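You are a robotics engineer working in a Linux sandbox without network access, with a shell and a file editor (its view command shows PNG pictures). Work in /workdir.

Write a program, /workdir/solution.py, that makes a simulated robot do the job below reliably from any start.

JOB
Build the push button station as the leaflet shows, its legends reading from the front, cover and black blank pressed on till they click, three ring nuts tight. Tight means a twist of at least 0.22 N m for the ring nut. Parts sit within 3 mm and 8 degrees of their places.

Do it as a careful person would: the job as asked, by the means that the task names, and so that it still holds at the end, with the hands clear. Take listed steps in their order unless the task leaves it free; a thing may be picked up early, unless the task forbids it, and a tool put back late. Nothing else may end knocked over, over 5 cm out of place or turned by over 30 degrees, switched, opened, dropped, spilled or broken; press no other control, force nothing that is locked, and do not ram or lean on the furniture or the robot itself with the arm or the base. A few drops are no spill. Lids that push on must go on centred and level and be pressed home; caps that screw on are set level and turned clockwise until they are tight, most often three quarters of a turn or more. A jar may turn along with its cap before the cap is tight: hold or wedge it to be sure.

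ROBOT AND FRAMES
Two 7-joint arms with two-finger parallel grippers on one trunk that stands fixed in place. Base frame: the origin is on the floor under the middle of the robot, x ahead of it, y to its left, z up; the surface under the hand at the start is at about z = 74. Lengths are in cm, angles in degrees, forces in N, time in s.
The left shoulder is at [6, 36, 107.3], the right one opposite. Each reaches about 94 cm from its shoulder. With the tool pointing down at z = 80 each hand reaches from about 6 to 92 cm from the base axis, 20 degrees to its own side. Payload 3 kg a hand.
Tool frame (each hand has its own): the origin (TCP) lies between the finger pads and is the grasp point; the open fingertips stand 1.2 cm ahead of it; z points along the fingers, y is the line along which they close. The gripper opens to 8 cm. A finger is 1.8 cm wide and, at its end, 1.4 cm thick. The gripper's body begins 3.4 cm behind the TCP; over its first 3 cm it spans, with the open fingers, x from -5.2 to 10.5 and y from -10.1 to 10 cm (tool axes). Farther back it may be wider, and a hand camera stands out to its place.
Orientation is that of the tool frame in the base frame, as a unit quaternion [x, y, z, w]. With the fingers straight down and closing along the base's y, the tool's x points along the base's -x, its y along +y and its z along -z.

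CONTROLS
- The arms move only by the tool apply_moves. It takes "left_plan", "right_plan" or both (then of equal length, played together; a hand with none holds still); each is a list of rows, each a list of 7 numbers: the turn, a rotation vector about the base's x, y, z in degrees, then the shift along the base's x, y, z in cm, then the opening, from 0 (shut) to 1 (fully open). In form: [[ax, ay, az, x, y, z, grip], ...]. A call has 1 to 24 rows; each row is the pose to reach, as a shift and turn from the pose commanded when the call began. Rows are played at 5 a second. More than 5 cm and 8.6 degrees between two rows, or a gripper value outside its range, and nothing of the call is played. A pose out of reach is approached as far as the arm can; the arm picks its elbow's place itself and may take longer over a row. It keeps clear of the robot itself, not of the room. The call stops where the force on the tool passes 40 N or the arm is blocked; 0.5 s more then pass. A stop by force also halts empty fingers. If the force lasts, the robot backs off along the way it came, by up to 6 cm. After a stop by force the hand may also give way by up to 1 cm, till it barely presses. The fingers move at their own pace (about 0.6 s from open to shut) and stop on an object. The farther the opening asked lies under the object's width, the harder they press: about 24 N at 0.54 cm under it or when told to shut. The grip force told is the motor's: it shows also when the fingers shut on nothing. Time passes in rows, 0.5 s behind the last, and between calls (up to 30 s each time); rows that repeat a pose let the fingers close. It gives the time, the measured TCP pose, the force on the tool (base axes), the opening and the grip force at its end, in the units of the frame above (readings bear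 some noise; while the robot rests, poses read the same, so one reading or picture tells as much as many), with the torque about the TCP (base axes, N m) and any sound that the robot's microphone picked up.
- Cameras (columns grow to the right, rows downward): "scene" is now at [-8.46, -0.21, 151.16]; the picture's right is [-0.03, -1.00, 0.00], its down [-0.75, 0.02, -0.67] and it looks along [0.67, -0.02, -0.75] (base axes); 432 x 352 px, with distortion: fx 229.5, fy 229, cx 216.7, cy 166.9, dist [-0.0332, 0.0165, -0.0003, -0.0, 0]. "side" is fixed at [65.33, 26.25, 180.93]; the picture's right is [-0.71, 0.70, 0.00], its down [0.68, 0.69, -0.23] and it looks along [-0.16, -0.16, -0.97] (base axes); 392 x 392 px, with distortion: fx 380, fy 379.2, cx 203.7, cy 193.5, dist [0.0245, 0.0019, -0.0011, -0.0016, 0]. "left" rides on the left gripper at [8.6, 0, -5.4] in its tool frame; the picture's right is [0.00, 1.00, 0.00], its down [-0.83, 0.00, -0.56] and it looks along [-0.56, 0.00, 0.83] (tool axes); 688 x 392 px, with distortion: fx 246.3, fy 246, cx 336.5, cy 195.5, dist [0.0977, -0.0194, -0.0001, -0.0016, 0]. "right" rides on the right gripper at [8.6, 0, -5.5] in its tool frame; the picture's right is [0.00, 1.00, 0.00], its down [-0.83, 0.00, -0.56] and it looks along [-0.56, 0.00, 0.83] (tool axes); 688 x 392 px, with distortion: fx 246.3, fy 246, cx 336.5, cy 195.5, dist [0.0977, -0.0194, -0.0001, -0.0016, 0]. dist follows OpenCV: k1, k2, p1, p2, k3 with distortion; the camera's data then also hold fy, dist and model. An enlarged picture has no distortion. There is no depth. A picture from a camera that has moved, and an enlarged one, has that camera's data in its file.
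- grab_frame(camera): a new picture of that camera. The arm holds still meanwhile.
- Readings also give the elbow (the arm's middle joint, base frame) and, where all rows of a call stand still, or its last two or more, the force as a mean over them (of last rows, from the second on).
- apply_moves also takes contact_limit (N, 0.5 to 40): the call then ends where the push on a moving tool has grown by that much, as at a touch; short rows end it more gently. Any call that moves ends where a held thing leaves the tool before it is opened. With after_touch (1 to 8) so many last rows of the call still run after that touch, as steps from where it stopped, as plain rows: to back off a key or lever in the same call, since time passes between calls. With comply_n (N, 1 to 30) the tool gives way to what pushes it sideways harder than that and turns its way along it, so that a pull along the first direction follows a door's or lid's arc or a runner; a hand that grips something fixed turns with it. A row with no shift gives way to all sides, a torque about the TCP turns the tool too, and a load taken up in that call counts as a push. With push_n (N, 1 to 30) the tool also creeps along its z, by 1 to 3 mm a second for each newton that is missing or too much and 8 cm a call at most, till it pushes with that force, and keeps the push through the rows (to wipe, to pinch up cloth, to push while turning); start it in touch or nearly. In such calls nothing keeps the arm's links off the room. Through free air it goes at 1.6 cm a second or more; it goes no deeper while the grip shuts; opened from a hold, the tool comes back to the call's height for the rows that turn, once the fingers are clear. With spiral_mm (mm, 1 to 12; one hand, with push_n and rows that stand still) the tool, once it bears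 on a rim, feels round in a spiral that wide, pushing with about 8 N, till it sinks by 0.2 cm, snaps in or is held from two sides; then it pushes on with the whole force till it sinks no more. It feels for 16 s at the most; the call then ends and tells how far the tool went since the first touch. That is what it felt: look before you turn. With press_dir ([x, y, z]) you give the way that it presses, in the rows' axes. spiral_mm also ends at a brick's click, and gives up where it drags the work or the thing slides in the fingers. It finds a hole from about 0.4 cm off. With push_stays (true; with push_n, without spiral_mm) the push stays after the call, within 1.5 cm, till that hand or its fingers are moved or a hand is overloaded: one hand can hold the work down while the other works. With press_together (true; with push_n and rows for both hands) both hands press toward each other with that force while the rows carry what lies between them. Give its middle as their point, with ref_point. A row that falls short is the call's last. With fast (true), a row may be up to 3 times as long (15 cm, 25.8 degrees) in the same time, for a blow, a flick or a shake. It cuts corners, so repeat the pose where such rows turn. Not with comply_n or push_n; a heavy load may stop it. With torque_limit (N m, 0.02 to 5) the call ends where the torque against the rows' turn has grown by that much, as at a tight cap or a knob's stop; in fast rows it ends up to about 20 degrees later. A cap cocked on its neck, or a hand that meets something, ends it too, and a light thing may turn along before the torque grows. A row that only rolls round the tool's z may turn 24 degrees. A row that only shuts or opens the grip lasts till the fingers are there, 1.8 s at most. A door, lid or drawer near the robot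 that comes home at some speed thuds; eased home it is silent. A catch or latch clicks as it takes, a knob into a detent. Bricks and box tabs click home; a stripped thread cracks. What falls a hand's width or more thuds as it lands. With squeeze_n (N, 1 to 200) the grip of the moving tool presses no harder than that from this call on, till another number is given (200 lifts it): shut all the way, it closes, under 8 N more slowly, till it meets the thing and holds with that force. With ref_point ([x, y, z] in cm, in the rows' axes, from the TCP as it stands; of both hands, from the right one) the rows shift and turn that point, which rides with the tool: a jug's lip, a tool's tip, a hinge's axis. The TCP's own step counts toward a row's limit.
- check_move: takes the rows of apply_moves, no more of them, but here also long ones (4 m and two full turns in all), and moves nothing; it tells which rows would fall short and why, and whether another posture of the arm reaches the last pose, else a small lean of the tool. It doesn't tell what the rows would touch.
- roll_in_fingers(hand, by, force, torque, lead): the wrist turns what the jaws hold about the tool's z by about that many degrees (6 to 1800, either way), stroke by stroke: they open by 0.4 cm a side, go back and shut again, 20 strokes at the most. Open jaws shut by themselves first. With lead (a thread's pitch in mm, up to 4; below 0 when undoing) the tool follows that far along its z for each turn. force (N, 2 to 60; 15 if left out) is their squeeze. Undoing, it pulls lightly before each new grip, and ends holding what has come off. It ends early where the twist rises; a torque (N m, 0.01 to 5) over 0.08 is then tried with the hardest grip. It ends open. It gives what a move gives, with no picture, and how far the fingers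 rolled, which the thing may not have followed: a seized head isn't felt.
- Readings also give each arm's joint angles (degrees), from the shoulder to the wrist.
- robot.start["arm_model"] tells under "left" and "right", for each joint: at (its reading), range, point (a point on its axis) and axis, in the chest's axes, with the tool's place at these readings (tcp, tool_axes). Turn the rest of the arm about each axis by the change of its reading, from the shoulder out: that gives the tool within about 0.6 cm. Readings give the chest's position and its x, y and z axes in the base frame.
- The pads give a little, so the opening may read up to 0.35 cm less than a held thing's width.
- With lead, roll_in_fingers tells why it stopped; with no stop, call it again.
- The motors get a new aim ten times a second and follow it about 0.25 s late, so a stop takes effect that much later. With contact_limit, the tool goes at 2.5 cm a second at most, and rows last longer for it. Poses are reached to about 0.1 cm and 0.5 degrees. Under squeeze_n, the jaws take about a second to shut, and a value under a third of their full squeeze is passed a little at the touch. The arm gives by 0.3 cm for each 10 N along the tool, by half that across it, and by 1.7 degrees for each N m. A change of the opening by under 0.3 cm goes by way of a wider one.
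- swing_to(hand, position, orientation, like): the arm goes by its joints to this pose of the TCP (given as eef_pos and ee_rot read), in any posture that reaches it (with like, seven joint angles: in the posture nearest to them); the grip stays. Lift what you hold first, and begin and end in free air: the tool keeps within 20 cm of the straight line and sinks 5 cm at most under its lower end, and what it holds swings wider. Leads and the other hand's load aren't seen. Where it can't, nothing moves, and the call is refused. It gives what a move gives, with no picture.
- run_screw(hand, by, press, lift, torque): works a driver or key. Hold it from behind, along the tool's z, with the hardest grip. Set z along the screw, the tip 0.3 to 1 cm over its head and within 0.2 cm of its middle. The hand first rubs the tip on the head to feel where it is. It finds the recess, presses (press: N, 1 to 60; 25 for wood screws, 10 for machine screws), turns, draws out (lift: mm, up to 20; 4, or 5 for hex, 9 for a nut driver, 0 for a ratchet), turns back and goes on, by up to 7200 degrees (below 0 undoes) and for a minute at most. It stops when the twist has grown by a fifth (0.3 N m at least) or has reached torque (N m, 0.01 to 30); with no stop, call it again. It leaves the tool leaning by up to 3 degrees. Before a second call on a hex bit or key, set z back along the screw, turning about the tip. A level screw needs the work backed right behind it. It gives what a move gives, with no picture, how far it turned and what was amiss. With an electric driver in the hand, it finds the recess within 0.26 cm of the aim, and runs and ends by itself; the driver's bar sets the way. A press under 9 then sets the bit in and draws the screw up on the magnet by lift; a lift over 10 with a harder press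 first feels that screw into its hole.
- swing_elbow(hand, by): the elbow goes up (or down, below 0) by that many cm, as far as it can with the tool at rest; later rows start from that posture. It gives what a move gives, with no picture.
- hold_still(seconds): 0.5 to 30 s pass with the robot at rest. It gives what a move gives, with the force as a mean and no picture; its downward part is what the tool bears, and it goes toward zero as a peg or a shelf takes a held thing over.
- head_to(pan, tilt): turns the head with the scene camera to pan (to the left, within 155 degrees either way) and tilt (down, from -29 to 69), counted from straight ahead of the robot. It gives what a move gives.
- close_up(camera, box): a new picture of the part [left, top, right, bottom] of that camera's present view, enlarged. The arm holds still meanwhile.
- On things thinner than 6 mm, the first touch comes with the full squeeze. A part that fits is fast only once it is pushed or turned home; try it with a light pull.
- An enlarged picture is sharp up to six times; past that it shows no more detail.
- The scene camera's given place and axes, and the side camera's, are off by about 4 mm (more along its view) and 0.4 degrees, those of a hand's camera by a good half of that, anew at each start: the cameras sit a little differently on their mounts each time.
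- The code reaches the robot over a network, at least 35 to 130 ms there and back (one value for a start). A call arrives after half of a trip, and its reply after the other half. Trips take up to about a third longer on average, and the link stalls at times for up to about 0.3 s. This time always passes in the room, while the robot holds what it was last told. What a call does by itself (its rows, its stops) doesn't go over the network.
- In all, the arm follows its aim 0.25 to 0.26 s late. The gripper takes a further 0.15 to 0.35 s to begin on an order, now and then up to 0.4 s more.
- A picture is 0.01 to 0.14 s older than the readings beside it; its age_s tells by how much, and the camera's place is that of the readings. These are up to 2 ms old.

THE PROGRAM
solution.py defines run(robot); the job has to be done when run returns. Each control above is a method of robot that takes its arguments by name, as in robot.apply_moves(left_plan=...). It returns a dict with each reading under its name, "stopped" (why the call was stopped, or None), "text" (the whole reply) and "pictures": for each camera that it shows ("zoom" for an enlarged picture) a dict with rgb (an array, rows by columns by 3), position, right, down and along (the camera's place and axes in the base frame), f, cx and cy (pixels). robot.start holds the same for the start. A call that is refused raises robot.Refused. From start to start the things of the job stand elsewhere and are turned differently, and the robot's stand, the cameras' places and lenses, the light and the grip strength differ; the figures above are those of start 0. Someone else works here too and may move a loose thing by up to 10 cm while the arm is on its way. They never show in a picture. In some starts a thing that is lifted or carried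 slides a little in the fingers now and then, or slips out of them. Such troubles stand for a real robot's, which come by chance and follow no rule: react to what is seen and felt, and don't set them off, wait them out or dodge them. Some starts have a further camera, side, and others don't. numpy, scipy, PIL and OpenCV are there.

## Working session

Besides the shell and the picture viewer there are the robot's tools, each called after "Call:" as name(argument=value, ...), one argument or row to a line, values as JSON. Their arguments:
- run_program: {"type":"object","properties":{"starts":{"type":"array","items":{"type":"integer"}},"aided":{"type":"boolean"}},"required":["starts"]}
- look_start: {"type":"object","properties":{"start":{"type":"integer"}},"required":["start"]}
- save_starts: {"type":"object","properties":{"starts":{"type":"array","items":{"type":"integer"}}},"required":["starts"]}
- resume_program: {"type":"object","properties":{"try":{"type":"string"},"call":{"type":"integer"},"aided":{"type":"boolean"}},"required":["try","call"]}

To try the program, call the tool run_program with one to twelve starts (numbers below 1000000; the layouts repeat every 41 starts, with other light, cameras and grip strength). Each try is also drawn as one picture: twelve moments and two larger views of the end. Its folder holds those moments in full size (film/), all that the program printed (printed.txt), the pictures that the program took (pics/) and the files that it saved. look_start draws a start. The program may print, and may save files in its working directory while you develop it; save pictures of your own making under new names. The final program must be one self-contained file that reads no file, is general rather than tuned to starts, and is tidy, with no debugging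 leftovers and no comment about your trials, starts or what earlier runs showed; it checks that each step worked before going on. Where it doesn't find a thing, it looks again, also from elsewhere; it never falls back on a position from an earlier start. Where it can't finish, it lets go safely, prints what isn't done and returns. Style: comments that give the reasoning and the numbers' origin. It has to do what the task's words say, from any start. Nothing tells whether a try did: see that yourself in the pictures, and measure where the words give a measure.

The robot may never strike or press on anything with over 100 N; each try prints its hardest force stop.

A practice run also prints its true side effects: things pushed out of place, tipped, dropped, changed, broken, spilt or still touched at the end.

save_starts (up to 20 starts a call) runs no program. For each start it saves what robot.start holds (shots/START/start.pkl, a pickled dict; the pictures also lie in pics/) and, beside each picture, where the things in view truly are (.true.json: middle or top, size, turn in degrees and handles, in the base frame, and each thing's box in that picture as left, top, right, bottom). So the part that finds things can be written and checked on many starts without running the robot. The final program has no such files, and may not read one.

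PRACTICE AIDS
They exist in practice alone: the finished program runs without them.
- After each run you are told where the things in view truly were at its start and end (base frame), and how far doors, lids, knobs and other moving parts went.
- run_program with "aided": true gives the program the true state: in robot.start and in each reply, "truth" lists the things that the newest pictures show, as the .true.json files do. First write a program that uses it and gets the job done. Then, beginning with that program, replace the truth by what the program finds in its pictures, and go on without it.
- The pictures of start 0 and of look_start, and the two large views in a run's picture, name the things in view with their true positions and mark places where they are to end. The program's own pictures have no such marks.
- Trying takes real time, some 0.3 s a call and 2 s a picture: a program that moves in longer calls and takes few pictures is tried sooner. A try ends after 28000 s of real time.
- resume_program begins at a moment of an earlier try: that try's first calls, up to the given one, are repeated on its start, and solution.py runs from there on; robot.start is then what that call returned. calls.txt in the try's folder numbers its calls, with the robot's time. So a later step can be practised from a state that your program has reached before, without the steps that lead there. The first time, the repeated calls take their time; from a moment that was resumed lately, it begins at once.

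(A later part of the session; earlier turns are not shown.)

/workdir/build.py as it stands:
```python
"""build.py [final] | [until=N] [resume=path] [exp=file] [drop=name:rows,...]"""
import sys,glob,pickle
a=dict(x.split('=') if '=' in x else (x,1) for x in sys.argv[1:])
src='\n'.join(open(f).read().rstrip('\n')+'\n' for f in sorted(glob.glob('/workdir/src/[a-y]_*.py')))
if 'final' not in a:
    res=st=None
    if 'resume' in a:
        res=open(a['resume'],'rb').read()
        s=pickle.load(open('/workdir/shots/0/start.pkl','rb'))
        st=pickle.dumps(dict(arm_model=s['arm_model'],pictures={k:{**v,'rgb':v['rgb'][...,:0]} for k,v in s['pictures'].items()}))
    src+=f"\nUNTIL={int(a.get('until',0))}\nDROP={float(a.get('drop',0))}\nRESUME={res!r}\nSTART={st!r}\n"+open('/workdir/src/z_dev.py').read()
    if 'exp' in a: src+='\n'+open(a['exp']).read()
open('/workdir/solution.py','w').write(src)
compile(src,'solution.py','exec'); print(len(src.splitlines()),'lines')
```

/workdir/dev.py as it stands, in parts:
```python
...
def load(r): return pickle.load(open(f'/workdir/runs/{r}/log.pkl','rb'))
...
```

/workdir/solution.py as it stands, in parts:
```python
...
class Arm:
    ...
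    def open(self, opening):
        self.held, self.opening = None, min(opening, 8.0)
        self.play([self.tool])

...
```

Call:
run_program(
  starts=[130,134],
  aided=true,
)

```text
start 130: the program ran to its end; ended at 314 s after 194 calls; force stops 0; side effects: none; picture: runs/038_start130/film.png
truly, at the start (base frame, cm): white button operator middle [42.3, 16.4, 78.3], turned -107.0 degrees; white legend plate middle [39.0, -43.0, 75.9], turned -90.0 degrees; green button operator middle [40.3, -9.8, 78.3], turned -155.0 degrees; green legend plate middle [39.0, -50.0, 75.9], turned -90.0 degrees; red button operator middle [44.5, 1.5, 78.3], turned 57.0 degrees; red legend plate middle [39.0, -36.0, 75.9], turned -90.0 degrees; station cover middle [59.8, -18.0, 76.5], turned -90.0 degrees; ring nut middle [50.0, -37.5, 75.4], turned -90.0 degrees; ring nut middle [55.0, -43.7, 75.4], turned -90.0 degrees; ring nut middle [51.8, -50.6, 75.4], turned -69.0 degrees; black hole blank middle [60.0, 2.0, 75.7], turned -90.0 degrees; station box middle [48.0, -17.0, 76.8], turned -90.0 degrees; green kit board middle [49.0, -18.0, 75.0], turned -90.0 degrees; leaflet middle [78.5, -5.5, 87.3], turned -92.0 degrees
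truly, at the end (base frame, cm): white button operator middle [47.6, -8.2, 78.9], turned -180.0 degrees; white legend plate middle [39.0, -43.0, 75.9], turned -90.0 degrees; green button operator middle [47.6, -14.7, 78.9], turned 180.0 degrees; green legend plate middle [39.0, -50.0, 75.9], turned -90.0 degrees; red button operator middle [47.6, -21.2, 78.9], turned 0.0 degrees; red legend plate middle [39.0, -36.0, 75.9], turned -90.0 degrees; station cover middle [48.0, -18.0, 79.1], turned -90.0 degrees; ring nut middle [50.0, -37.5, 75.4], turned -90.0 degrees; ring nut middle [55.0, -43.7, 75.4], turned -90.0 degrees; ring nut middle [51.8, -50.6, 75.4], turned -69.0 degrees; black hole blank middle [60.0, 2.0, 75.7], turned -90.0 degrees; station box middle [48.0, -17.0, 76.8], turned -90.0 degrees; green kit board middle [49.0, -18.0, 75.0], turned -90.0 degrees; leaflet middle [78.5, -5.5, 87.3], turned -92.0 degrees
forced drag
forced drag
forced drag
forced drag
stopped as asked
t 313.8 wall 273

start 134: the program ran to its end; ended at 306 s after 187 calls; force stops 0; side effects: none; picture: runs/038_start134/film.png
truly, at the start (base frame, cm): white button operator middle [36.8, 16.2, 78.3], turned -47.0 degrees; white legend plate middle [39.0, -33.0, 75.9], turned -90.0 degrees; green button operator middle [37.7, 9.4, 78.3], turned 125.0 degrees; green legend plate middle [39.0, -40.0, 75.9], turned -90.0 degrees; red button operator middle [62.5, 22.7, 78.3], turned 36.0 degrees; red legend plate middle [39.0, -26.0, 75.9], turned -90.0 degrees; station cover middle [59.8, -8.0, 76.5], turned -90.0 degrees; ring nut middle [50.0, -27.5, 75.4], turned -90.0 degrees; ring nut middle [55.0, -33.7, 75.4], turned -90.0 degrees;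 ring nut middle [50.0, -39.9, 75.4], turned -90.0 degrees; black hole blank middle [58.9, 13.5, 75.7], turned 140.0 degrees; station box middle [48.0, -7.0, 76.8], turned -90.0 degrees; green kit board middle [49.0, -8.0, 75.0], turned -90.0 degrees; leaflet middle [77.4, 2.7, 87.3], turned -87.0 degrees
truly, at the end (base frame, cm): white button operator middle [47.6, 1.8, 78.9], turned 180.0 degrees; white legend plate middle [39.0, -33.0, 75.9], turned -90.0 degrees; green button operator middle [47.6, -4.7, 78.9], turned 90.0 degrees; green legend plate middle [39.0, -40.0, 75.9], turned -90.0 degrees; red button operator middle [47.7, -11.2, 78.9], turned 0.0 degrees; red legend plate middle [39.0, -26.0, 75.9], turned -90.0 degrees; station cover middle [48.0, -8.0, 79.1], turned -90.0 degrees; ring nut middle [50.0, -27.5, 75.4], turned -90.0 degrees; ring nut middle [55.0, -33.7, 75.4], turned -90.0 degrees; ring nut middle [50.0, -39.9, 75.4], turned -90.0 degrees; black hole blank middle [58.9, 13.5, 75.7], turned 140.0 degrees; station box middle [48.0, -7.0, 76.8], turned -90.0 degrees; green kit board middle [49.0, -8.0, 75.0], turned -90.0 degrees; leaflet middle [77.4, 2.7, 87.3], turned -87.0 degrees
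forced drag
forced drag
forced drag
forced drag
stopped as asked
t 306.0 wall 241
```

```bash
cd /workdir && for r in 130 134; do grep -h -B1 -A6 "make_room.drag" runs/038_start$r/log.txt | grep -E "drag|touch|sight|hunt" | cut -c1-260; done
```

```text
[164 268s]   touch.feel r 11 {'contact_limit': 3} [ 59.75 -17.85  78.58] y45.1 l0.3 F [-0.1, -0.1, 0.6] Tz -0.04 w 0.49   STOP row 7 (right hand): contact 
[165 272s]   make_room.drag r 16 {'push_n': 4, 'press_dir': [0, 0, -1], 'contact_limit': 15} [ 63.98 -22.09  78.24] y45.0 l0.3 F [-0.2, 0.1, 0.6] Tz -0.02 w 0.49    
[166 274s]   drag.move r 5  [ 63.96 -22.17  82.32] y45.0 l0.3 F [-0.1, -0.7, 1.1] Tz 0.03 w 0.49    
[169 277s]   sight#56 cover v37 [0.8, 0.14] [ 60.74 -18.64  75.7 ] h0.5 t5.3 err [0.02 0.03 0.16] true y-90.0 t5
[159 264s]   touch.feel r 11 {'contact_limit': 3} [59.8  -7.98 78.57] y44.8 l0.1 F [-0.3, 0.0, -0.1] Tz -0.02 w 0.49   STOP row 7 (right hand): contact 
[160 266s]   make_room.drag r 16 {'push_n': 4, 'press_dir': [0, 0, -1], 'contact_limit': 15} [60.02 -8.28 78.59] y44.8 l0.1 F [0.2, 0.6, 0.0] Tz 0.03 w 0.49   STOP row 3 (right hand): contact 
[161 267s]   drag.move r 5  [60.05 -8.19 82.56] y44.8 l0.0 F [-0.6, 0.0, 0.2] Tz 0.02 w 0.49    
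[164 270s]   sight#57 cover v37 [0.73, 0.1] [59.88 -7.97 75.68] h-0.1 t0.3 err [-0.01  0.03  0.15] true y-90.0 t0
```

```bash
cd /workdir && python3 build.py final && cat > tmp/u.py <<'E'
import ast,re,collections
s=open('/workdir/solution.py').read(); t=ast.parse(s)
names=collections.Counter(re.findall(r'[A-Za-z_]\w*',s))
defs=[n.name for n in ast.walk(t) if isinstance(n,(ast.FunctionDef,ast.ClassDef))]+[n.id for n in ast.walk(t) if isinstance(n,ast.Name) and isinstance(n.ctx,ast.Store)]+[n.attr for n in ast.walk(t) if isinstance(n,ast.Attribute) and isinstance(n.ctx,ast.Store)]
print(sorted({d for d in defs if names[d]<2}))
for f in ast.walk(t):
    if isinstance(f,ast.FunctionDef):
        st={n.id for n in ast.walk(f) if isinstance(n,ast.Name) and isinstance(n.ctx,ast.Store)}|{a.arg for a in f.args.args}
        ld={n.id for n in ast.walk(f) if isinstance(n,ast.Name) and isinstance(n.ctx,ast.Load)}
        if st-ld-{'_','self'}: print(f.name,st-ld-{'_','self'})
print([i for i,l in enumerate(s.splitlines(),1) if len(l)>120], re.findall(r'truth|open\(.*[\'"]|trial|start \d|run \d|debug',s))
E
python3 tmp/u.py
```

```text
2084 lines
['__getattr__', 'run']
[] []
```

Call:
run_program(
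  starts=[20,21,22,23,24,25,26,27,28,29],
  aided=false,
)

```text
start 20: the program ran to its end; ended at 770 s after 397 calls; force stops 0; side effects: none; picture: runs/039_start20/film.png
truly, at the start (base frame, cm): white button operator middle [48.7, 7.3, 78.3], turned -16.0 degrees; white legend plate middle [34.0, -43.0, 75.9], turned -90.0 degrees; green button operator middle [50.6, 17.9, 78.3], turned 77.0 degrees; green legend plate middle [34.0, -50.0, 75.9], turned -90.0 degrees; red button operator middle [64.7, 1.2, 77.4], turned 31.0 degrees; red legend plate middle [34.0, -36.0, 75.9], turned -90.0 degrees; station cover middle [54.5, -28.1, 76.2], turned -73.0 degrees; ring nut middle [45.0, -37.5, 75.4], turned -90.0 degrees; ring nut middle [50.0, -43.7, 75.4], turned -90.0 degrees; ring nut middle [47.0, -50.0, 75.4], turned 78.0 degrees; black hole blank middle [55.4, -0.7, 75.7], turned 56.0 degrees; station box middle [43.0, -17.0, 76.8], turned -90.0 degrees; green kit board middle [44.0, -18.0, 75.0], turned -90.0 degrees; leaflet middle [82.3, -18.8, 87.3], turned -85.0 degrees
truly, at the end (base frame, cm): white button operator middle [42.5, -8.3, 78.9], turned -90.0 degrees; white legend plate middle [43.2, -8.3, 79.9], turned -90.0 degrees; green button operator middle [42.6, -14.8, 78.9], turned 90.0 degrees; green legend plate middle [64.5, -54.2, 74.2], turned -30.0 degrees; red button operator middle [42.6, -21.3, 78.9], turned 0.0 degrees; red legend plate middle [34.0, -36.0, 75.9], turned -90.0 degrees; station cover middle [43.0, -18.0, 79.1], turned -90.0 degrees; ring nut middle [45.0, -37.5, 75.4], turned -90.0 degrees; ring nut middle [50.0, -43.7, 75.4], turned -90.0 degrees; ring nut middle [47.0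, -50.0, 75.4], turned 78.0 degrees; black hole blank middle [55.4, -0.7, 75.7], turned 56.0 degrees; blue work shirt middle [56.7, -67.7, 78.4]
Setback: the green plate slipped out of the fingers
Setback: the green plate is no longer where it was
Setback: the green plate is no longer where it was
Setback: the green plate is no longer where it was
Setback: the green plate is no longer where it was
Setback: the green plate is no longer where it was
Setback: the green plate is no longer where it was
Setback: the green plate is no longer where it was
Setback: the green plate is no longer where it was
Setback: the green plate is no longer where it was
Setback: the green plate is no longer where it was
Setback: the green plate is no longer where it was
Gave up: the green plate is no longer where it was
Not done: green plate, red plate, white nut, green nut, red nut, blank, the click of each catch

start 21: the program ran to its end; ended at 945 s after 522 calls; force stops 0; side effects: none; picture: runs/039_start21/film.png
truly, at the start (base frame, cm): white button operator middle [43.2, 20.1, 78.3], turned 16.0 degrees; white legend plate middle [34.0, -38.0, 75.9], turned -90.0 degrees; green button operator middle [54.9, 27.1, 77.4], turned 152.0 degrees; green legend plate middle [34.0, -45.0, 75.9], turned -90.0 degrees; red button operator middle [65.3, 15.6, 75.9], turned 157.0 degrees; red legend plate middle [34.0, -31.0, 75.9], turned -90.0 degrees; station cover middle [54.8, -13.0, 76.5], turned -90.0 degrees; ring nut middle [45.0, -32.5, 75.4], turned -90.0 degrees; ring nut middle [50.0, -38.7, 75.4], turned -90.0 degrees; ring nut middle [44.1, -40.3, 75.4], turned 6.0 degrees; black hole blank middle [55.0, 7.0, 75.7], turned -90.0 degrees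; leaflet middle [78.7, -4.6, 87.3], turned -89.0 degrees; green kit board middle [44.0, -13.0, 75.0], turned -90.0 degrees; station box middle [43.0, -12.0, 76.8], turned -90.0 degrees; blue work shirt middle [56.7, -62.7, 78.4]
truly, at the end (base frame, cm): white button operator middle [42.6, -3.3, 79.0], turned -92.0 degrees; white legend plate middle [43.2, -3.3, 79.9], turned -89.0 degrees; green button operator middle [42.6, -9.8, 79.0], turned 89.0 degrees; green legend plate middle [43.2, -9.8, 79.9], turned -89.0 degrees; red button operator middle [42.6, -16.3, 79.0], turned -91.0 degrees; red legend plate middle [43.2, -16.3, 79.9], turned -90.0 degrees; station cover middle [43.0, -13.0, 79.1], turned -90.0 degrees; ring nut middle [42.6, -16.3, 80.6], turned 169.0 degrees; ring nut middle [42.6, -3.3, 80.6], turned -104.0 degrees; ring nut middle [42.6, -9.8, 80.6], turned -13.0 degrees; black hole blank middle [42.6, -22.8, 79.9], turned -171.0 degrees; blue work shirt middle [56.7, -62.7, 78.4]
Setback: the red operator slipped out of the fingers
The station is built.

start 22: the program ran to its end; ended at 795 s after 453 calls; force stops 0; side effects: none; picture: runs/039_start22/film.png
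truly, at the start (base frame, cm): white button operator middle [54.4, 39.2, 77.4], turned 27.0 degrees; white legend plate middle [44.0, -28.0, 75.9], turned -90.0 degrees; green button operator middle [41.5, 13.0, 78.3], turned 29.0 degrees; green legend plate middle [44.0, -35.0, 75.9], turned -90.0 degrees; red button operator middle [43.5, 32.9, 78.3], turned -4.0 degrees; red legend plate middle [44.0, -21.0, 75.9], turned -90.0 degrees; station cover middle [64.8, -3.0, 76.5], turned -90.0 degrees; ring nut middle [54.5, -23.9, 75.4], turned -87.0 degrees; ring nut middle [61.1, -26.0, 75.4], turned 171.0 degrees; ring nut middle [55.0, -34.9, 75.4], turned -90.0 degrees; black hole blank middle [66.2, 16.7, 75.7], turned -74.0 degrees; station box middle [53.0, -2.0, 76.8], turned -90.0 degrees; green kit board middle [54.0, -3.0, 75.0], turned -90.0 degrees; leaflet middle [90.7, -5.6, 87.3], turned -92.0 degrees; blue work shirt middle [66.7, -52.7, 78.4]
truly, at the end (base frame, cm): white button operator middle [52.6, 6.8, 79.0], turned -2.0 degrees; white legend plate middle [53.2, 6.8, 79.9], turned -89.0 degrees; green button operator middle [52.6, 0.3, 79.0], turned -2.0 degrees; green legend plate middle [53.2, 0.3, 79.9], turned -90.0 degrees; red button operator middle [52.6, -6.2, 79.0], turned -1.0 degrees; red legend plate middle [53.2, -6.3, 79.9], turned -90.0 degrees; station cover middle [53.0, -3.0, 79.1], turned -90.0 degrees; ring nut middle [52.6, 6.8, 80.6], turned 167.0 degrees; ring nut middle [52.6, -6.2, 80.6], turned 169.0 degrees; ring nut middle [52.6, 0.3, 80.6], turned -147.0 degrees; black hole blank middle [52.6, -12.7, 79.9], turned 0.0 degrees
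The station is built.

start 23: the program ran to its end; ended at 850 s after 479 calls; force stops 0; side effects: none; picture: runs/039_start23/film.png
truly, at the start (base frame, cm): white button operator middle [60.8, 39.7, 77.4], turned -80.0 degrees; white legend plate middle [49.0, -28.0, 75.9], turned -90.0 degrees; green button operator middle [79.0, 21.8, 77.4], turned 49.0 degrees; green legend plate middle [49.0, -35.0, 75.9], turned -90.0 degrees; red button operator middle [44.8, 27.3, 78.3], turned -128.0 degrees; red legend plate middle [49.0, -21.0, 75.9], turned -90.0 degrees; station cover middle [69.8, -3.0, 76.5], turned -90.0 degrees; ring nut middle [60.0, -22.5, 75.4], turned -90.0 degrees; ring nut middle [66.1, -25.4, 75.4], turned 13.0 degrees; ring nut middle [60.0, -34.9, 75.4], turned -90.0 degrees; black hole blank middle [68.5, 15.3, 75.7], turned -3.0 degrees; station box middle [58.0, -2.0, 76.8], turned -90.0 degrees; green kit board middle [59.0, -3.0, 75.0], turned -90.0 degrees
truly, at the end (base frame, cm): white button operator middle [57.6, 6.8, 79.0], turned -1.0 degrees; white legend plate middle [58.2, 6.8, 79.9], turned -90.0 degrees; green button operator middle [57.6, 0.3, 79.0], turned -2.0 degrees; green legend plate middle [58.2, 0.3, 79.9], turned -90.0 degrees; red button operator middle [57.6, -6.2, 79.0], turned 179.0 degrees; red legend plate middle [58.2, -6.3, 79.9], turned -90.0 degrees; station cover middle [58.0, -3.0, 79.1], turned -90.0 degrees; ring nut middle [57.6, -6.2, 80.6], turned -103.0 degrees; ring nut middle [57.6, 6.8, 80.6], turned -59.0 degrees; ring nut middle [57.6, 0.3, 80.6], turned -13.0 degrees; black hole blank middle [57.6, -12.7, 79.9], turned 104.0 degrees
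Setback: the fingers shut to 0.0 cm on the red nut
The station is built.

start 24: the program ran to its end; ended at 1389 s after 696 calls; force stops 0; side effects: none; picture: runs/039_start24/film.png
truly, at the start (base frame, cm): white button operator middle [81.9, 17.1, 77.4], turned -8.0 degrees; white legend plate middle [49.0, -33.0, 75.9], turned -90.0 degrees; green button operator middle [74.0, 33.7, 77.4], turned 75.0 degrees; green legend plate middle [49.0, -40.0, 75.9], turned -90.0 degrees; red button operator middle [47.2, -15.4, 78.3], turned 175.0 degrees; red legend plate middle [49.0, -26.0, 75.9], turned -90.0 degrees; station cover middle [69.8, -8.0, 76.5], turned -90.0 degrees; ring nut middle [59.4, -25.8, 75.4], turned 48.0 degrees; ring nut middle [65.0, -33.7, 75.4], turned -90.0 degrees; ring nut middle [60.0, -39.9, 75.4], turned -90.0 degrees; black hole blank middle [70.0, 12.0, 75.7], turned -90.0 degrees; station box middle [58.0, -7.0, 76.8], turned -90.0 degrees; green kit board middle [59.0, -8.0, 75.0], turned -90.0 degrees; leaflet middle [90.0, -12.5, 87.3], turned -92.0 degrees
truly, at the end (base frame, cm): white button operator middle [57.7, 1.8, 79.0], turned 90.0 degrees; white legend plate middle [58.3, 1.8, 79.9], turned -90.0 degrees; green button operator middle [57.7, -4.7, 79.0], turned -2.0 degrees; green legend plate middle [58.2, -4.7, 79.9], turned -90.0 degrees; red button operator middle [57.7, -11.2, 79.0], turned 89.0 degrees; red legend plate middle [58.3, -11.2, 79.9], turned -90.0 degrees; station cover middle [58.1, -8.0, 79.1], turned -90.0 degrees; ring nut middle [57.7, -11.2, 80.6], turned -59.0 degrees; ring nut middle [57.7, 1.8, 80.5], turned -146.0 degrees; ring nut middle [57.7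, -4.7, 80.5], turned 168.0 degrees; black hole blank middle [57.6, -17.7, 79.9], turned 103.0 degrees
Setback: a finger met something on the way to the white nut
Setback: found no way to take the white nut off the station
Setback: the green nut is not to be seen
Setback: the cover has not clicked home
The station is built.

start 25: the program ran to its end; ended at 823 s after 472 calls; force stops 0; side effects: none; picture: runs/039_start25/film.png
truly, at the start (base frame, cm): white button operator middle [68.8, 33.1, 78.3], turned -92.0 degrees; white legend plate middle [44.0, -23.0, 75.9], turned -90.0 degrees; green button operator middle [44.9, 34.4, 78.3], turned 138.0 degrees; green legend plate middle [44.0, -30.0, 75.9], turned -90.0 degrees; red button operator middle [38.2, -3.8, 78.3], turned 95.0 degrees; red legend plate middle [44.0, -16.0, 75.9], turned -90.0 degrees; station cover middle [66.4, 0.2, 76.5], turned -71.0 degrees; ring nut middle [55.0, -17.5, 75.4], turned -90.0 degrees; ring nut middle [61.5, -20.3, 75.4], turned 155.0 degrees; ring nut middle [55.0, -29.9, 75.4], turned -90.0 degrees; black hole blank middle [66.5, 20.1, 75.7], turned 75.0 degrees; blue work shirt middle [66.7, -47.7, 78.4]; leaflet middle [92.1, -7.8, 87.3], turned -85.0 degrees; station box middle [53.0, 3.0, 76.8], turned -90.0 degrees; green kit board middle [54.0, 2.0, 75.0], turned -90.0 degrees
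truly, at the end (base frame, cm): white button operator middle [52.5, 11.7, 79.0], turned -1.0 degrees; white legend plate middle [53.1, 11.7, 79.9], turned -90.0 degrees; green button operator middle [52.5, 5.2, 79.0], turned 88.0 degrees; green legend plate middle [53.1, 5.2, 79.9], turned -90.0 degrees; red button operator middle [52.5, -1.3, 79.0], turned 88.0 degrees; red legend plate middle [53.1, -1.3, 79.9], turned -91.0 degrees; station cover middle [52.9, 2.0, 79.1], turned -90.0 degrees; ring nut middle [52.5, 11.7, 80.6], turned -102.0 degrees; ring nut middle [52.5, 5.2, 80.6], turned 119.0 degrees; ring nut middle [52.5, -1.3, 80.6], turned 167.0 degrees; black hole blank middle [52.5, -7.8, 79.9], turned 122.0 degrees; orange relay middle [61.9, -77.2, 77.7], turned -90.0 degrees
The station is built.

start 26: the program ran to its end; ended at 838 s after 486 calls; force stops 0; side effects: none; picture: runs/039_start26/film.png
truly, at the start (base frame, cm): white button operator middle [30.1, -1.8, 77.4], turned -129.0 degrees; white legend plate middle [39.0, -28.0, 75.9], turned -90.0 degrees; green button operator middle [54.6, 40.4, 77.4], turned -174.0 degrees; green legend plate middle [39.0, -35.0, 75.9], turned -90.0 degrees; red button operator middle [47.4, 23.0, 78.3], turned 132.0 degrees; red legend plate middle [39.0, -21.0, 75.9], turned -90.0 degrees; station cover middle [59.8, -3.0, 76.5], turned -90.0 degrees; ring nut middle [50.0, -22.5, 75.4], turned -90.0 degrees; ring nut middle [55.0, -28.7, 75.4], turned -90.0 degrees; ring nut middle [50.0, -34.9, 75.4], turned -90.0 degrees; black hole blank middle [60.3, 14.5, 75.7], turned -35.0 degrees; leaflet middle [79.4, 6.3, 87.3], turned -86.0 degrees; station box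 middle [48.0, -2.0, 76.8], turned -90.0 degrees; green kit board middle [49.0, -3.0, 75.0], turned -90.0 degrees
truly, at the end (base frame, cm): white button operator middle [47.7, 6.8, 79.0], turned -92.0 degrees; white legend plate middle [48.3, 6.8, 79.9], turned -90.0 degrees; green button operator middle [47.6, 0.3, 79.0], turned 178.0 degrees; green legend plate middle [48.2, 0.3, 79.9], turned -89.0 degrees; red button operator middle [47.7, -6.2, 79.0], turned 90.0 degrees; red legend plate middle [48.2, -6.2, 79.9], turned -90.0 degrees; station cover middle [48.0, -3.0, 79.1], turned -90.0 degrees; ring nut middle [47.7, -6.2, 80.6], turned 169.0 degrees; ring nut middle [47.7, 6.8, 80.6], turned -12.0 degrees; ring nut middle [47.6, 0.3, 80.6], turned -149.0 degrees; black hole blank middle [47.6, -12.7, 79.9], turned -5.0 degrees; orange relay middle [56.9, -82.2, 77.7], turned -90.0 degrees; blue work shirt middle [61.7, -52.7, 78.4]
The station is built.

start 27: the program ran to its end; ended at 1026 s after 563 calls; force stops 0; side effects: none; picture: runs/039_start27/film.png
truly, at the start (base frame, cm): white button operator middle [71.4, 13.0, 78.3], turned 28.0 degrees; white legend plate middle [49.0, -43.0, 75.9], turned -90.0 degrees; green button operator middle [78.6, -1.4, 77.4], turned -106.0 degrees; green legend plate middle [49.0, -50.0, 75.9], turned -90.0 degrees; red button operator middle [48.7, -6.6, 78.3], turned -50.0 degrees; red legend plate middle [49.0, -36.0, 75.9], turned -90.0 degrees; station cover middle [69.8, -18.0, 76.5], turned -90.0 degrees; ring nut middle [60.0, -37.5, 75.4], turned -90.0 degrees; ring nut middle [66.6, -43.4, 75.4], turned -116.0 degrees; ring nut middle [60.0, -49.9, 75.4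], turned -90.0 degrees; black hole blank middle [70.7, 0.5, 75.7], turned 127.0 degrees; station box middle [58.0, -17.0, 76.8], turned -90.0 degrees; green kit board middle [59.0, -18.0, 75.0], turned -90.0 degrees; blue work shirt middle [71.7, -67.7, 78.4]
truly, at the end (base frame, cm): white button operator middle [57.5, -8.3, 79.0], turned 88.0 degrees; white legend plate middle [58.1, -8.3, 79.9], turned -90.0 degrees; green button operator middle [57.5, -14.8, 79.0], turned -92.0 degrees; green legend plate middle [58.1, -14.8, 79.9], turned -90.0 degrees; red button operator middle [57.5, -21.3, 79.0], turned 178.0 degrees; red legend plate middle [58.1, -21.3, 79.9], turned -91.0 degrees; station cover middle [57.9, -18.0, 79.1], turned -90.0 degrees; ring nut middle [57.5, -8.3, 80.6], turned 169.0 degrees; ring nut middle [57.5, -21.3, 80.6], turned -149.0 degrees; ring nut middle [57.5, -14.8, 80.6], turned -103.0 degrees; black hole blank middle [57.5, -27.8, 79.9], turned 45.0 degrees
Setback: a finger met something on the way to the cover
Setback: a finger met something on the way to the cover
Setback: the red nut slipped out of the fingers
The station is built.

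start 28: the program ran to its end; ended at 827 s after 465 calls; force stops 0; side effects: none; picture: runs/039_start28/film.png
truly, at the start (base frame, cm): white button operator middle [38.5, 15.9, 78.3], turned 69.0 degrees; white legend plate middle [34.0, -43.0, 75.9], turned -90.0 degrees; green button operator middle [44.4, 22.6, 77.4], turned -154.0 degrees; green legend plate middle [34.0, -50.0, 75.9], turned -90.0 degrees; red button operator middle [47.2, 8.0, 78.3], turned -133.0 degrees; red legend plate middle [34.0, -36.0, 75.9], turned -90.0 degrees; station cover middle [54.8, -18.0, 76.5], turned -90.0 degrees; ring nut middle [45.0, -37.5, 75.4], turned -90.0 degrees; ring nut middle [50.0, -43.7, 75.4], turned -90.0 degrees; ring nut middle [45.0, -49.9, 75.4], turned -90.0 degrees; black hole blank middle [54.9, 0.7, 75.7], turned -115.0 degrees; station box middle [43.0, -17.0, 76.8], turned -90.0 degrees; green kit board middle [44.0, -18.0, 75.0], turned -90.0 degrees; leaflet middle [81.1, -16.0, 87.3], turned -90.0 degrees
truly, at the end (base frame, cm): white button operator middle [42.6, -8.3, 79.0], turned -2.0 degrees; white legend plate middle [43.2, -8.3, 79.9], turned -90.0 degrees; green button operator middle [42.6, -14.8, 79.0], turned 178.0 degrees; green legend plate middle [43.1, -14.8, 79.9], turned -90.0 degrees; red button operator middle [42.6, -21.3, 79.0], turned -91.0 degrees; red legend plate middle [43.1, -21.3, 79.9], turned -90.0 degrees; station cover middle [42.9, -18.0, 79.1], turned -90.0 degrees; ring nut middle [42.6, -21.3, 80.6], turned 166.0 degrees; ring nut middle [42.6, -8.3, 80.6], turned -100.0 degrees; ring nut middle [42.6, -14.8, 80.6], turned -59.0 degrees; black hole blank middle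 [42.5, -27.8, 79.9], turned 157.0 degrees; blue work shirt middle [56.7, -67.7, 78.4]
Setback: the red operator is no longer where it was
The station is built.

start 29: the program ran to its end; ended at 835 s after 476 calls; force stops 0; side effects: none; picture: runs/039_start29/film.png
truly, at the start (base frame, cm): white button operator middle [33.8, 23.5, 78.3], turned -173.0 degrees; white legend plate middle [34.0, -23.0, 75.9], turned -90.0 degrees; green button operator middle [35.9, 43.2, 77.4], turned 39.0 degrees; green legend plate middle [34.0, -30.0, 75.9], turned -90.0 degrees; red button operator middle [67.9, 29.3, 77.4], turned 114.0 degrees; red legend plate middle [34.0, -16.0, 75.9], turned -90.0 degrees; station cover middle [54.8, 2.0, 76.5], turned -90.0 degrees; ring nut middle [45.0, -17.5, 75.4], turned -90.0 degrees; ring nut middle [51.7, -23.9, 75.4], turned 0.0 degrees; ring nut middle [45.0, -29.9, 75.4], turned -90.0 degrees; black hole blank middle [53.5, 20.3, 75.7], turned 1.0 degrees; leaflet middle [78.8, -9.6, 87.3], turned -73.0 degrees; green kit board middle [44.0, 2.0, 75.0], turned -90.0 degrees; station box middle [43.0, 3.0, 76.8], turned -90.0 degrees; blue work shirt middle [56.7, -47.7, 78.4]
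truly, at the end (base frame, cm): white button operator middle [42.6, 11.8, 79.0], turned -92.0 degrees; white legend plate middle [43.2, 11.8, 79.9], turned -90.0 degrees; green button operator middle [42.5, 5.3, 79.0], turned -1.0 degrees; green legend plate middle [43.2, 5.3, 79.9], turned -90.0 degrees; red button operator middle [42.6, -1.2, 79.0], turned 89.0 degrees; red legend plate middle [43.2, -1.2, 79.9], turned -90.0 degrees; station cover middle [43.0, 2.0, 79.1], turned -90.0 degrees; ring nut middle [42.5, 5.3, 80.6], turned -57.0 degrees; ring nut middle [42.6, 11.8, 80.6], turned 78.0 degrees; ring nut middle [42.6, -1.2, 80.6], turned 170.0 degrees; black hole blank middle [42.6, -7.7, 79.9], turned -88.0 degrees; orange relay middle [51.9, -77.2, 77.7], turned -90.0 degrees; blue topped relay middle [51.9, -83.8, 77.7], turned -90.0 degrees; blue work shirt middle [56.7, -47.7, 78.4]; grey timer middle [58.5, -77.2, 77.9], turned -90.0 degrees
The station is built.
```

```bash
cd /workdir && cat zp.py tq2.py; ls runs/039_start20/pics | wc -l; ls runs/039_start20/pics | sed -n '60,130p' | grep png | tr '\n' ' '; grep -n "" runs/039_start20/calls.txt | sed -n '1,3p'; grep -n -i "slip\|left the tool\|leaves" runs/039_start20/calls.txt | cut -c1-300
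```

```text
import cv2,numpy as np,sys
a=[]
for x in sys.argv[1:]:
    if 'start' in x: r=x; continue
    im=cv2.resize(cv2.imread(f'/workdir/runs/{r}/pics/{int(x):03d}_zoom.png'),(600,342),interpolation=cv2.INTER_AREA); cv2.putText(im,r[4:]+' p'+x,(5,18),0,.55,(255,0,255),1,cv2.LINE_AA); a.append(im)
if len(a)%2: a.append(a[0]*0)
cv2.imwrite('/workdir/tmp/m.png',np.vstack([np.hstack(a[k:k+2]) for k in range(0,len(a),2)]))
import re,sys,glob
for f in sorted(glob.glob(f'/workdir/runs/{sys.argv[1]}*/log.txt')):
    print(f.split('/')[-2]); line=''
    for l in open(f):
        m=re.search(r'(\w+\.\w+) [lr] (\d+) .* y(\S+) l\S+ F \[(.*?)\] Tz (\S+) w (\S+) *(g\S+)?',l)
        if 'FASTEN' in l and 'nut' in l: line=l.split()[3]+':'; n=0; last=None
        if not m or not line: 
            if 'SETBACK' in l and line: print('  ',line,l.strip()); line=''
            continue
        if m[1]=='screw.turn': n+=(int(re.search(r'row (\d+)',l)[1]) if 'STOP' in l else int(m[2]))*7.4; last=m[5]+('S' if 'STOP' in l else '')
        if m[1]=='tighten.shut': line+=f' ~{n:.0f} {last} {m[7]} w{m[6]} {m[5]}|'
        if m[1]=='tighten.turn': line+=f' {round(float(m[5])*100)}'; w=m[6]
        if m[1]=='let_go.open': print('  ',line,'w',w); line=''
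186
135_zoom.png 143_zoom.png 158_zoom.png 161_zoom.png 164_zoom.png 175_zoom.png 188_zoom.png 191_zoom.png 194_zoom.png 207_zoom.png 210_zoom.png 213_zoom.png 221_zoom.png 226_zoom.png 230_zoom.png 233_zoom.png 237_zoom.png 243_zoom.png 248_zoom.png 252_zoom.png 255_zoom.png 259_zoom.png 265_zoom.png 270_zoom.png 274_zoom.png 277_zoom.png 280_zoom.png 288_zoom.png 292_zoom.png 297_zoom.png 300_zoom.png 303_zoom.png 309_zoom.png 314_zoom.png 318_zoom.png 321_zoom.png 1:1 5.0 s apply_moves
2:2 8.2 s apply_moves
3:3 9.5 s head_to
```

View /workdir/runs/039_start20/film.png

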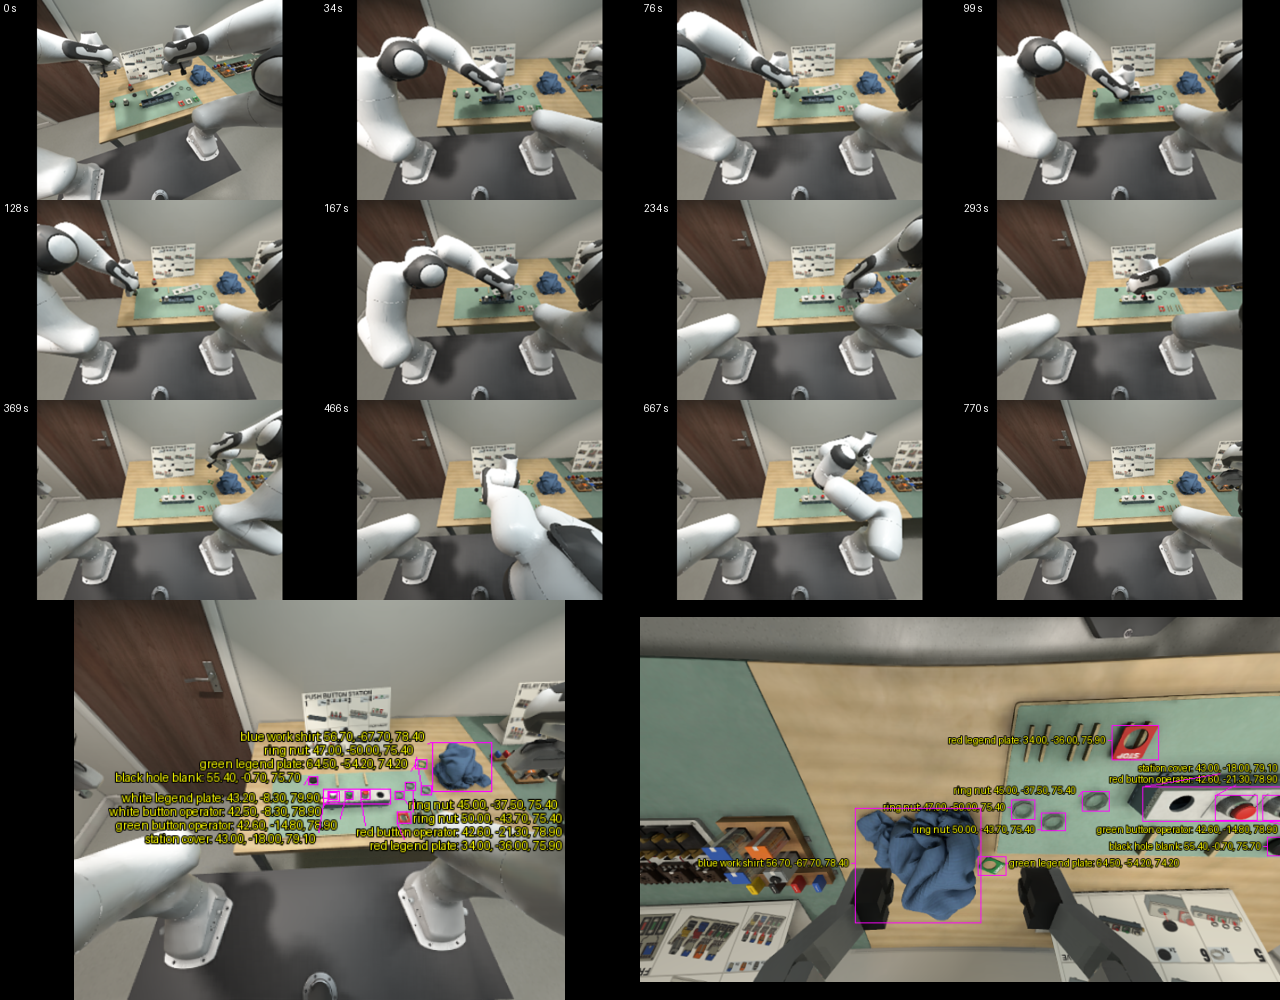

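```bash
cd /workdir && sed -n '170,240p' runs/039_start20/calls.txt | awk '{printf "%s:%s:%s ", $1,$2,substr($4,1,5)}'; ./py zp.py 039_start20 175 188 191 194 207 210 213 221
```

```text
170:284.4:apply 171:285.6:apply 172:288.7:apply 173:288.9:check 174:292.5:apply 175:292.6:close 176:298.8:check 177:302.2:apply 178:302.3:close 179:302.9:check 180:307.2:apply 181:307.3:close 182:307.4:check 183:307.5:check 184:307.6:check 185:307.7:check 186:313.1:apply 187:314.1:apply 188:314.2:close 189:326.1:check 190:326.2:check 191:331.0:apply 192:331.1:close 193:334.2:apply 194:334.4:check 195:338.6:apply 196:338.8:close 197:339.8:check 198:344.0:apply 199:344.1:close 200:344.7:check 201:348.9:apply 202:349.0:close 203:349.2:check 204:349.3:check 205:349.4:check 206:354.8:apply 207:356.2:apply 208:356.3:close 209:368.6:check 210:368.7:check 211:373.5:apply 212:373.6:close 213:376.7:apply 214:376.9:check 215:381.2:apply 216:381.3:close 217:382.5:check 218:386.5:apply 219:386.6:close 220:387.2:check 221:391.4:apply 222:391.5:close 223:391.7:check 224:391.8:check 225:391.9:check 226:397.3:apply 227:398.8:apply 228:398.8:close 229:411.0:check 230:411.1:check 231:416.1:apply 232:416.2:close 233:419.2:apply 234:419.5:check 235:423.7:apply 236:423.8:close 237:425.0:check 238:429.2:apply 239:429.3:close 240:429.9:check 
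```

View /workdir/tmp/m.png

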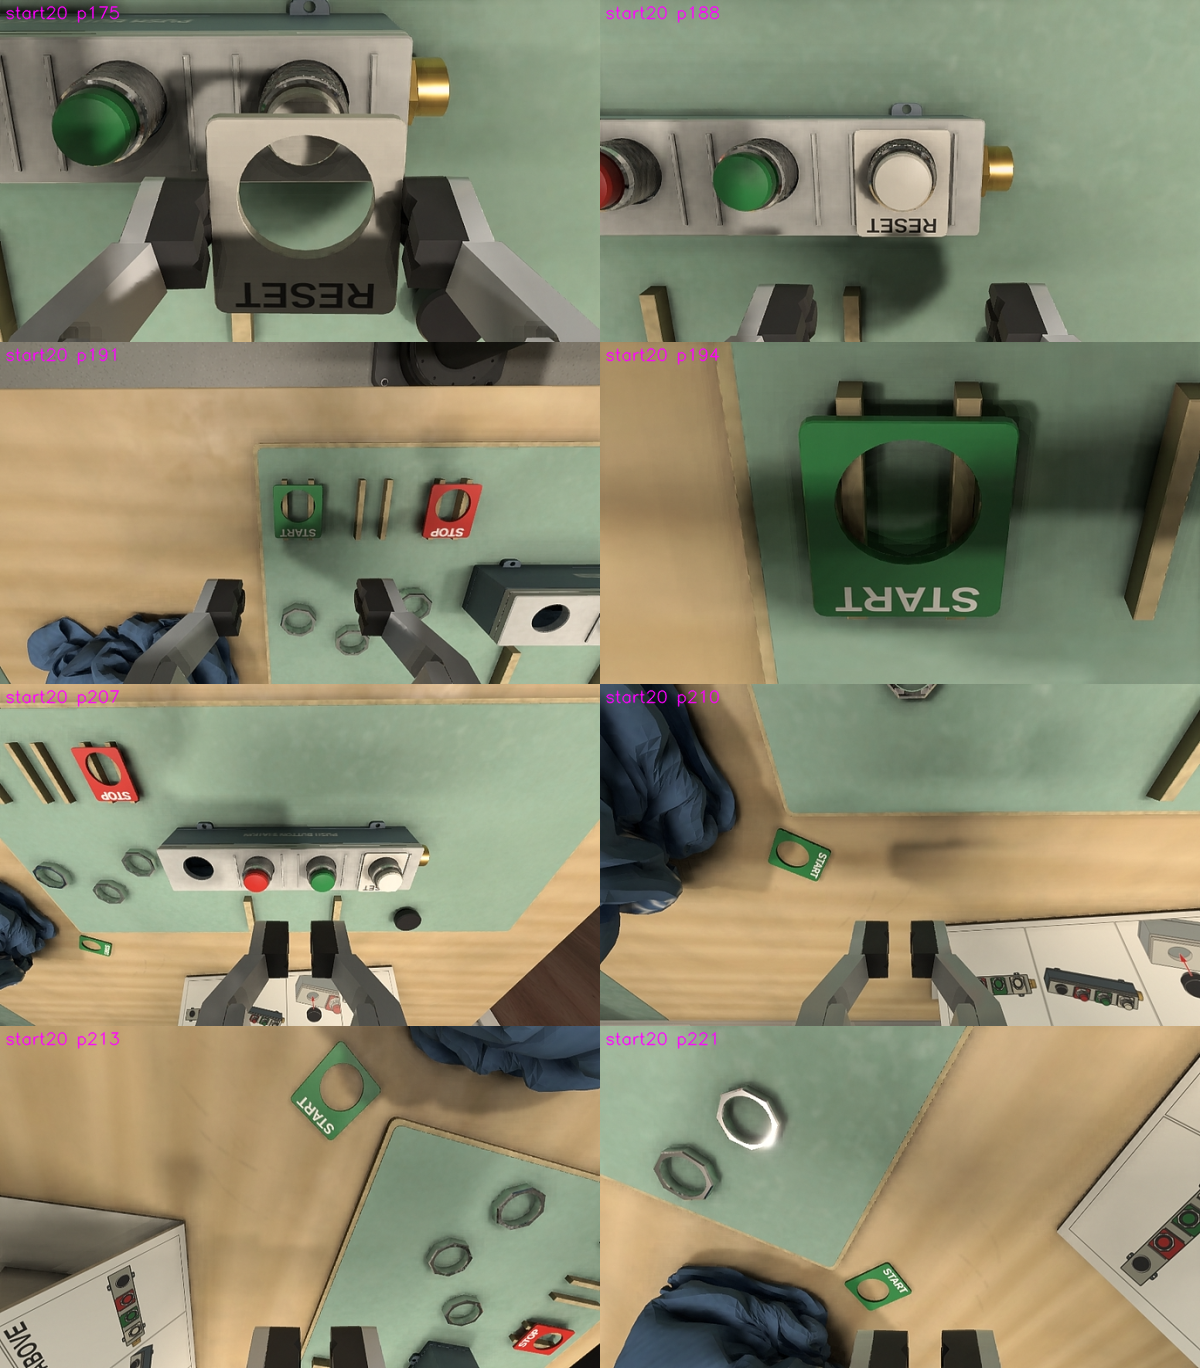

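```bash
cd /workdir && ./py zp.py 039_start20 226 230 233 237 243 248 270 292; cat runs/039_start20/pics/226_zoom.json | head -c 700; ls runs/039_start20/pics | grep -v zoom | head
```

```text
{"position": [60.37, -61.82, 87.1], "right": [-0.8685, 0.4958, 0.0036], "down": [0.4109, 0.7158, 0.5647], "along": [0.2773, 0.4919, -0.8253], "f": 798.4, "cx": 342.1, "cy": 215.1, "age_s": 0.023}000_left.json
000_left.png
000_right.json
000_right.png
000_scene.json
000_scene.png
000_side.json
000_side.png
```

View /workdir/tmp/m.png

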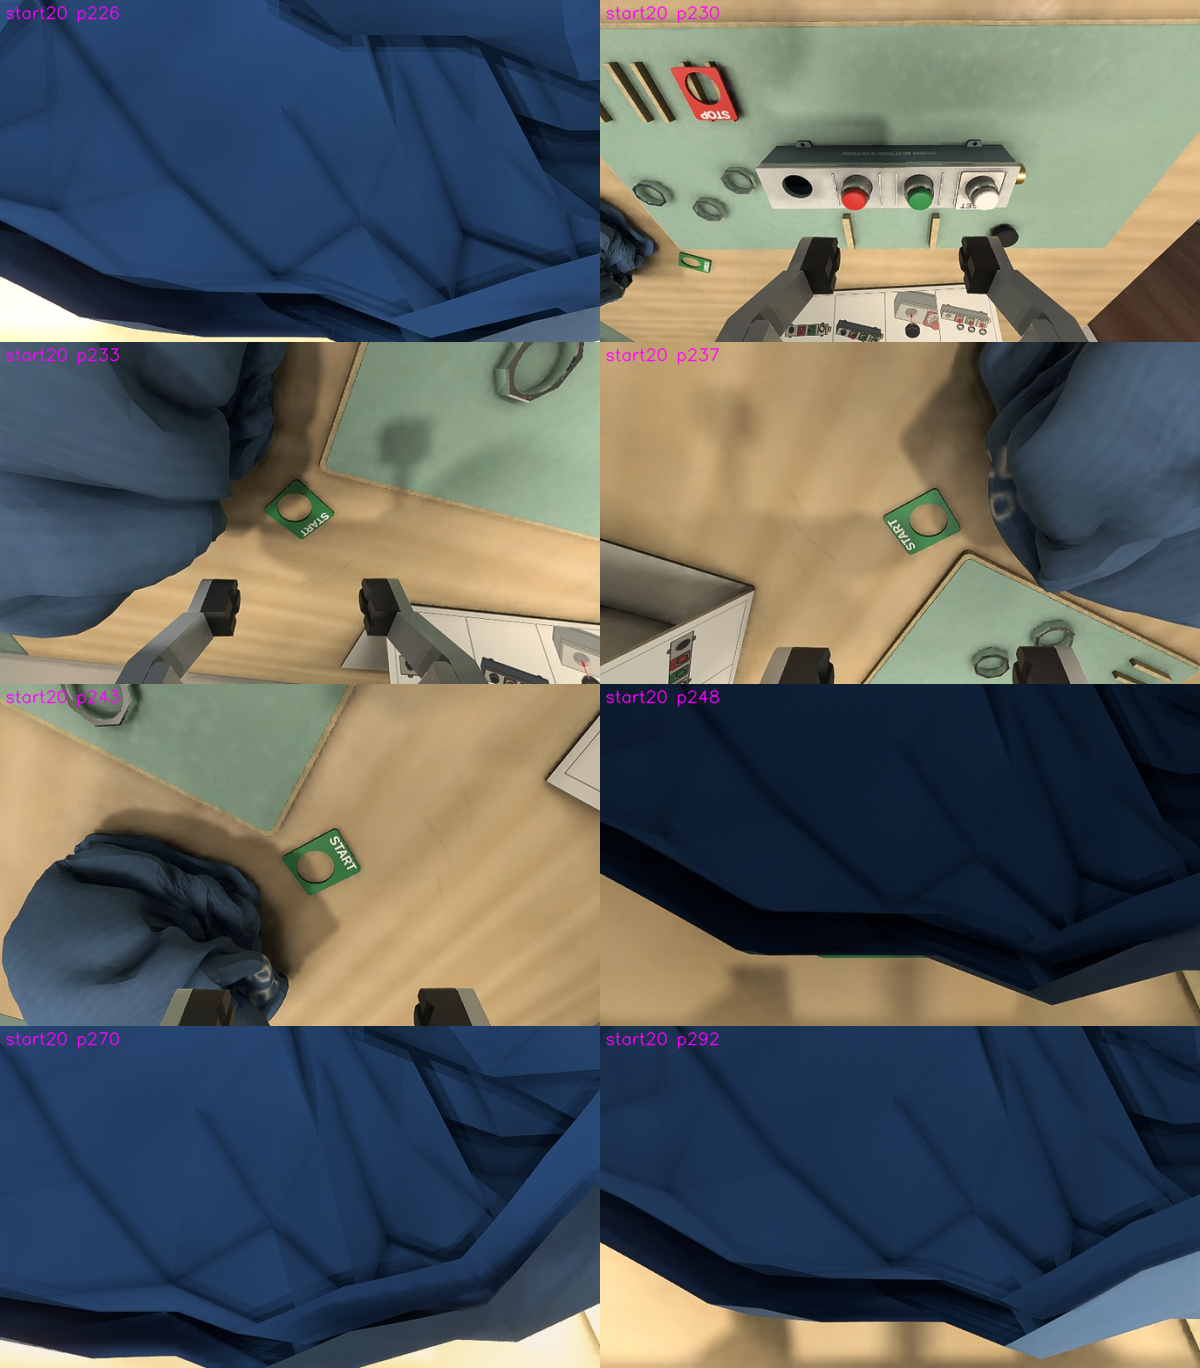

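```bash
cd /workdir && cat > pl.py <<'E'
import json,glob,sys
for f in sorted(glob.glob(f'/workdir/runs/{sys.argv[1]}/pics/*_zoom.json')):
    n=int(f.split('/')[-1][:3]); d=json.load(open(f))
    if len(sys.argv)>2 and not int(sys.argv[2])<=n<=int(sys.argv[3]): continue
    p,a=d['position'],d['along']; s=(77-p[2])/a[2]
    print(f"{n}:({p[0]+s*a[0]:.0f},{p[1]+s*a[1]:.0f})z{p[2]:.0f}f{d['f']:.0f}",end=' ')
E
python3 pl.py 039_start24 200 999; echo; cat runs/039_start24/printed.txt | head; grep -v "apply_moves$\|check_move$\|close_up$" runs/039_start24/calls.txt | cut -c1-150 | head -20
```

```text
207:(61,2)z93f415 210:(48,-40)z93f256 213:(48,-40)z88f791 224:(60,-5)z91f467 237:(61,-5)z93f415 240:(47,-26)z93f256 243:(49,-26)z89f788 252:(60,-11)z91f463 262:(61,-11)z93f414 267:(49,-3)z151f212 268:(49,-3)z151f685 269:(49,-3)z151f707 270:(49,-3)z151f719 274:(60,2)z97f256 282:(57,2)z98f361 286:(57,1)z98f371 292:(61,1)z84f817 300:(58,-7)z99f256 303:(60,1)z94f256 306:(60,1)z98f372 309:(60,0)z98f410 315:(49,-3)z151f212 316:(49,-3)z151f685 317:(49,-3)z151f707 318:(49,-3)z151f719 321:(58,-7)z99f256 324:(61,-0)z94f256 327:(61,0)z98f375 331:(60,-1)z98f406 339:(49,-3)z151f212 340:(49,-3)z151f685 341:(49,-3)z151f707 342:(49,-3)z151f719 345:(58,15)z105f256 349:(64,-34)z92f256 352:(64,-34)z98f373 359:(65,-34)z98f372 362:(65,-35)z89f818 372:(59,3)z92f495 431:(60,1)z94f391 437:(49,-3)z151f212 438:(49,-3)z151f685 439:(49,-3)z151f707 440:(49,-3)z151f719 443:(60,-5)z97f256 446:(57,-4)z98f376 449:(57,-5)z98f408 455:(58,15)z105f256 458:(60,17)z105f256 462:(58,-28)z104f256 465:(60,-30)z105f256 468:(58,-7)z99f256 473:(49,-3)z151f212 474:(49,-3)z151f685 475:(49,-3)z151f707 476:(49,-3)z151f719 479:(60,-5)z97f256 482:(57,-4)z98f372 485:(57,-5)z98f411 490:(58,15)z105f256 494:(60,17)z105f256 498:(58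,-29)z105f256 501:(60,-41)z92f256 504:(60,-40)z98f371 510:(61,-40)z98f372 513:(60,-41)z89f817 521:(59,-5)z92f506 581:(56,-2)z94f390 588:(49,-3)z151f212 589:(49,-3)z151f685 590:(49,-3)z151f707 591:(49,-3)z151f719 594:(60,-11)z97f256 597:(58,-11)z98f371 602:(58,-12)z98f410 606:(60,-27)z89f818 614:(59,-11)z92f509 673:(59,-13)z94f392 698:(58,-7)z99f256 709:(70,12)z92f256 712:(69,12)z89f817 723:(57,-18)z91f541 736:(55,-18)z93f396 
Setback: a finger met something on the way to the white nut
Setback: found no way to take the white nut off the station
Setback: the green nut is not to be seen
Setback: the cover has not clicked home
The station is built.
3 9.4 s head_to
4 10.5 s hold_still
230 360.9 s head_to
231 362.0 s hold_still
274 473.9 s head_to
275 474.9 s hold_still
295 526.4 s swing_to
296 527.5 s head_to
297 528.5 s hold_still
388 724.6 s head_to
389 725.7 s hold_still
422 807.0 s head_to
423 808.1 s hold_still
532 1040.6 s swing_to
533 1041.7 s head_to
534 1042.7 s hold_still
638 1256.3 s swing_to
```

```bash
cd /workdir && ./py zp.py 039_start24 269 270 274 282 292 443 462 465
```

```text
(no output)
```

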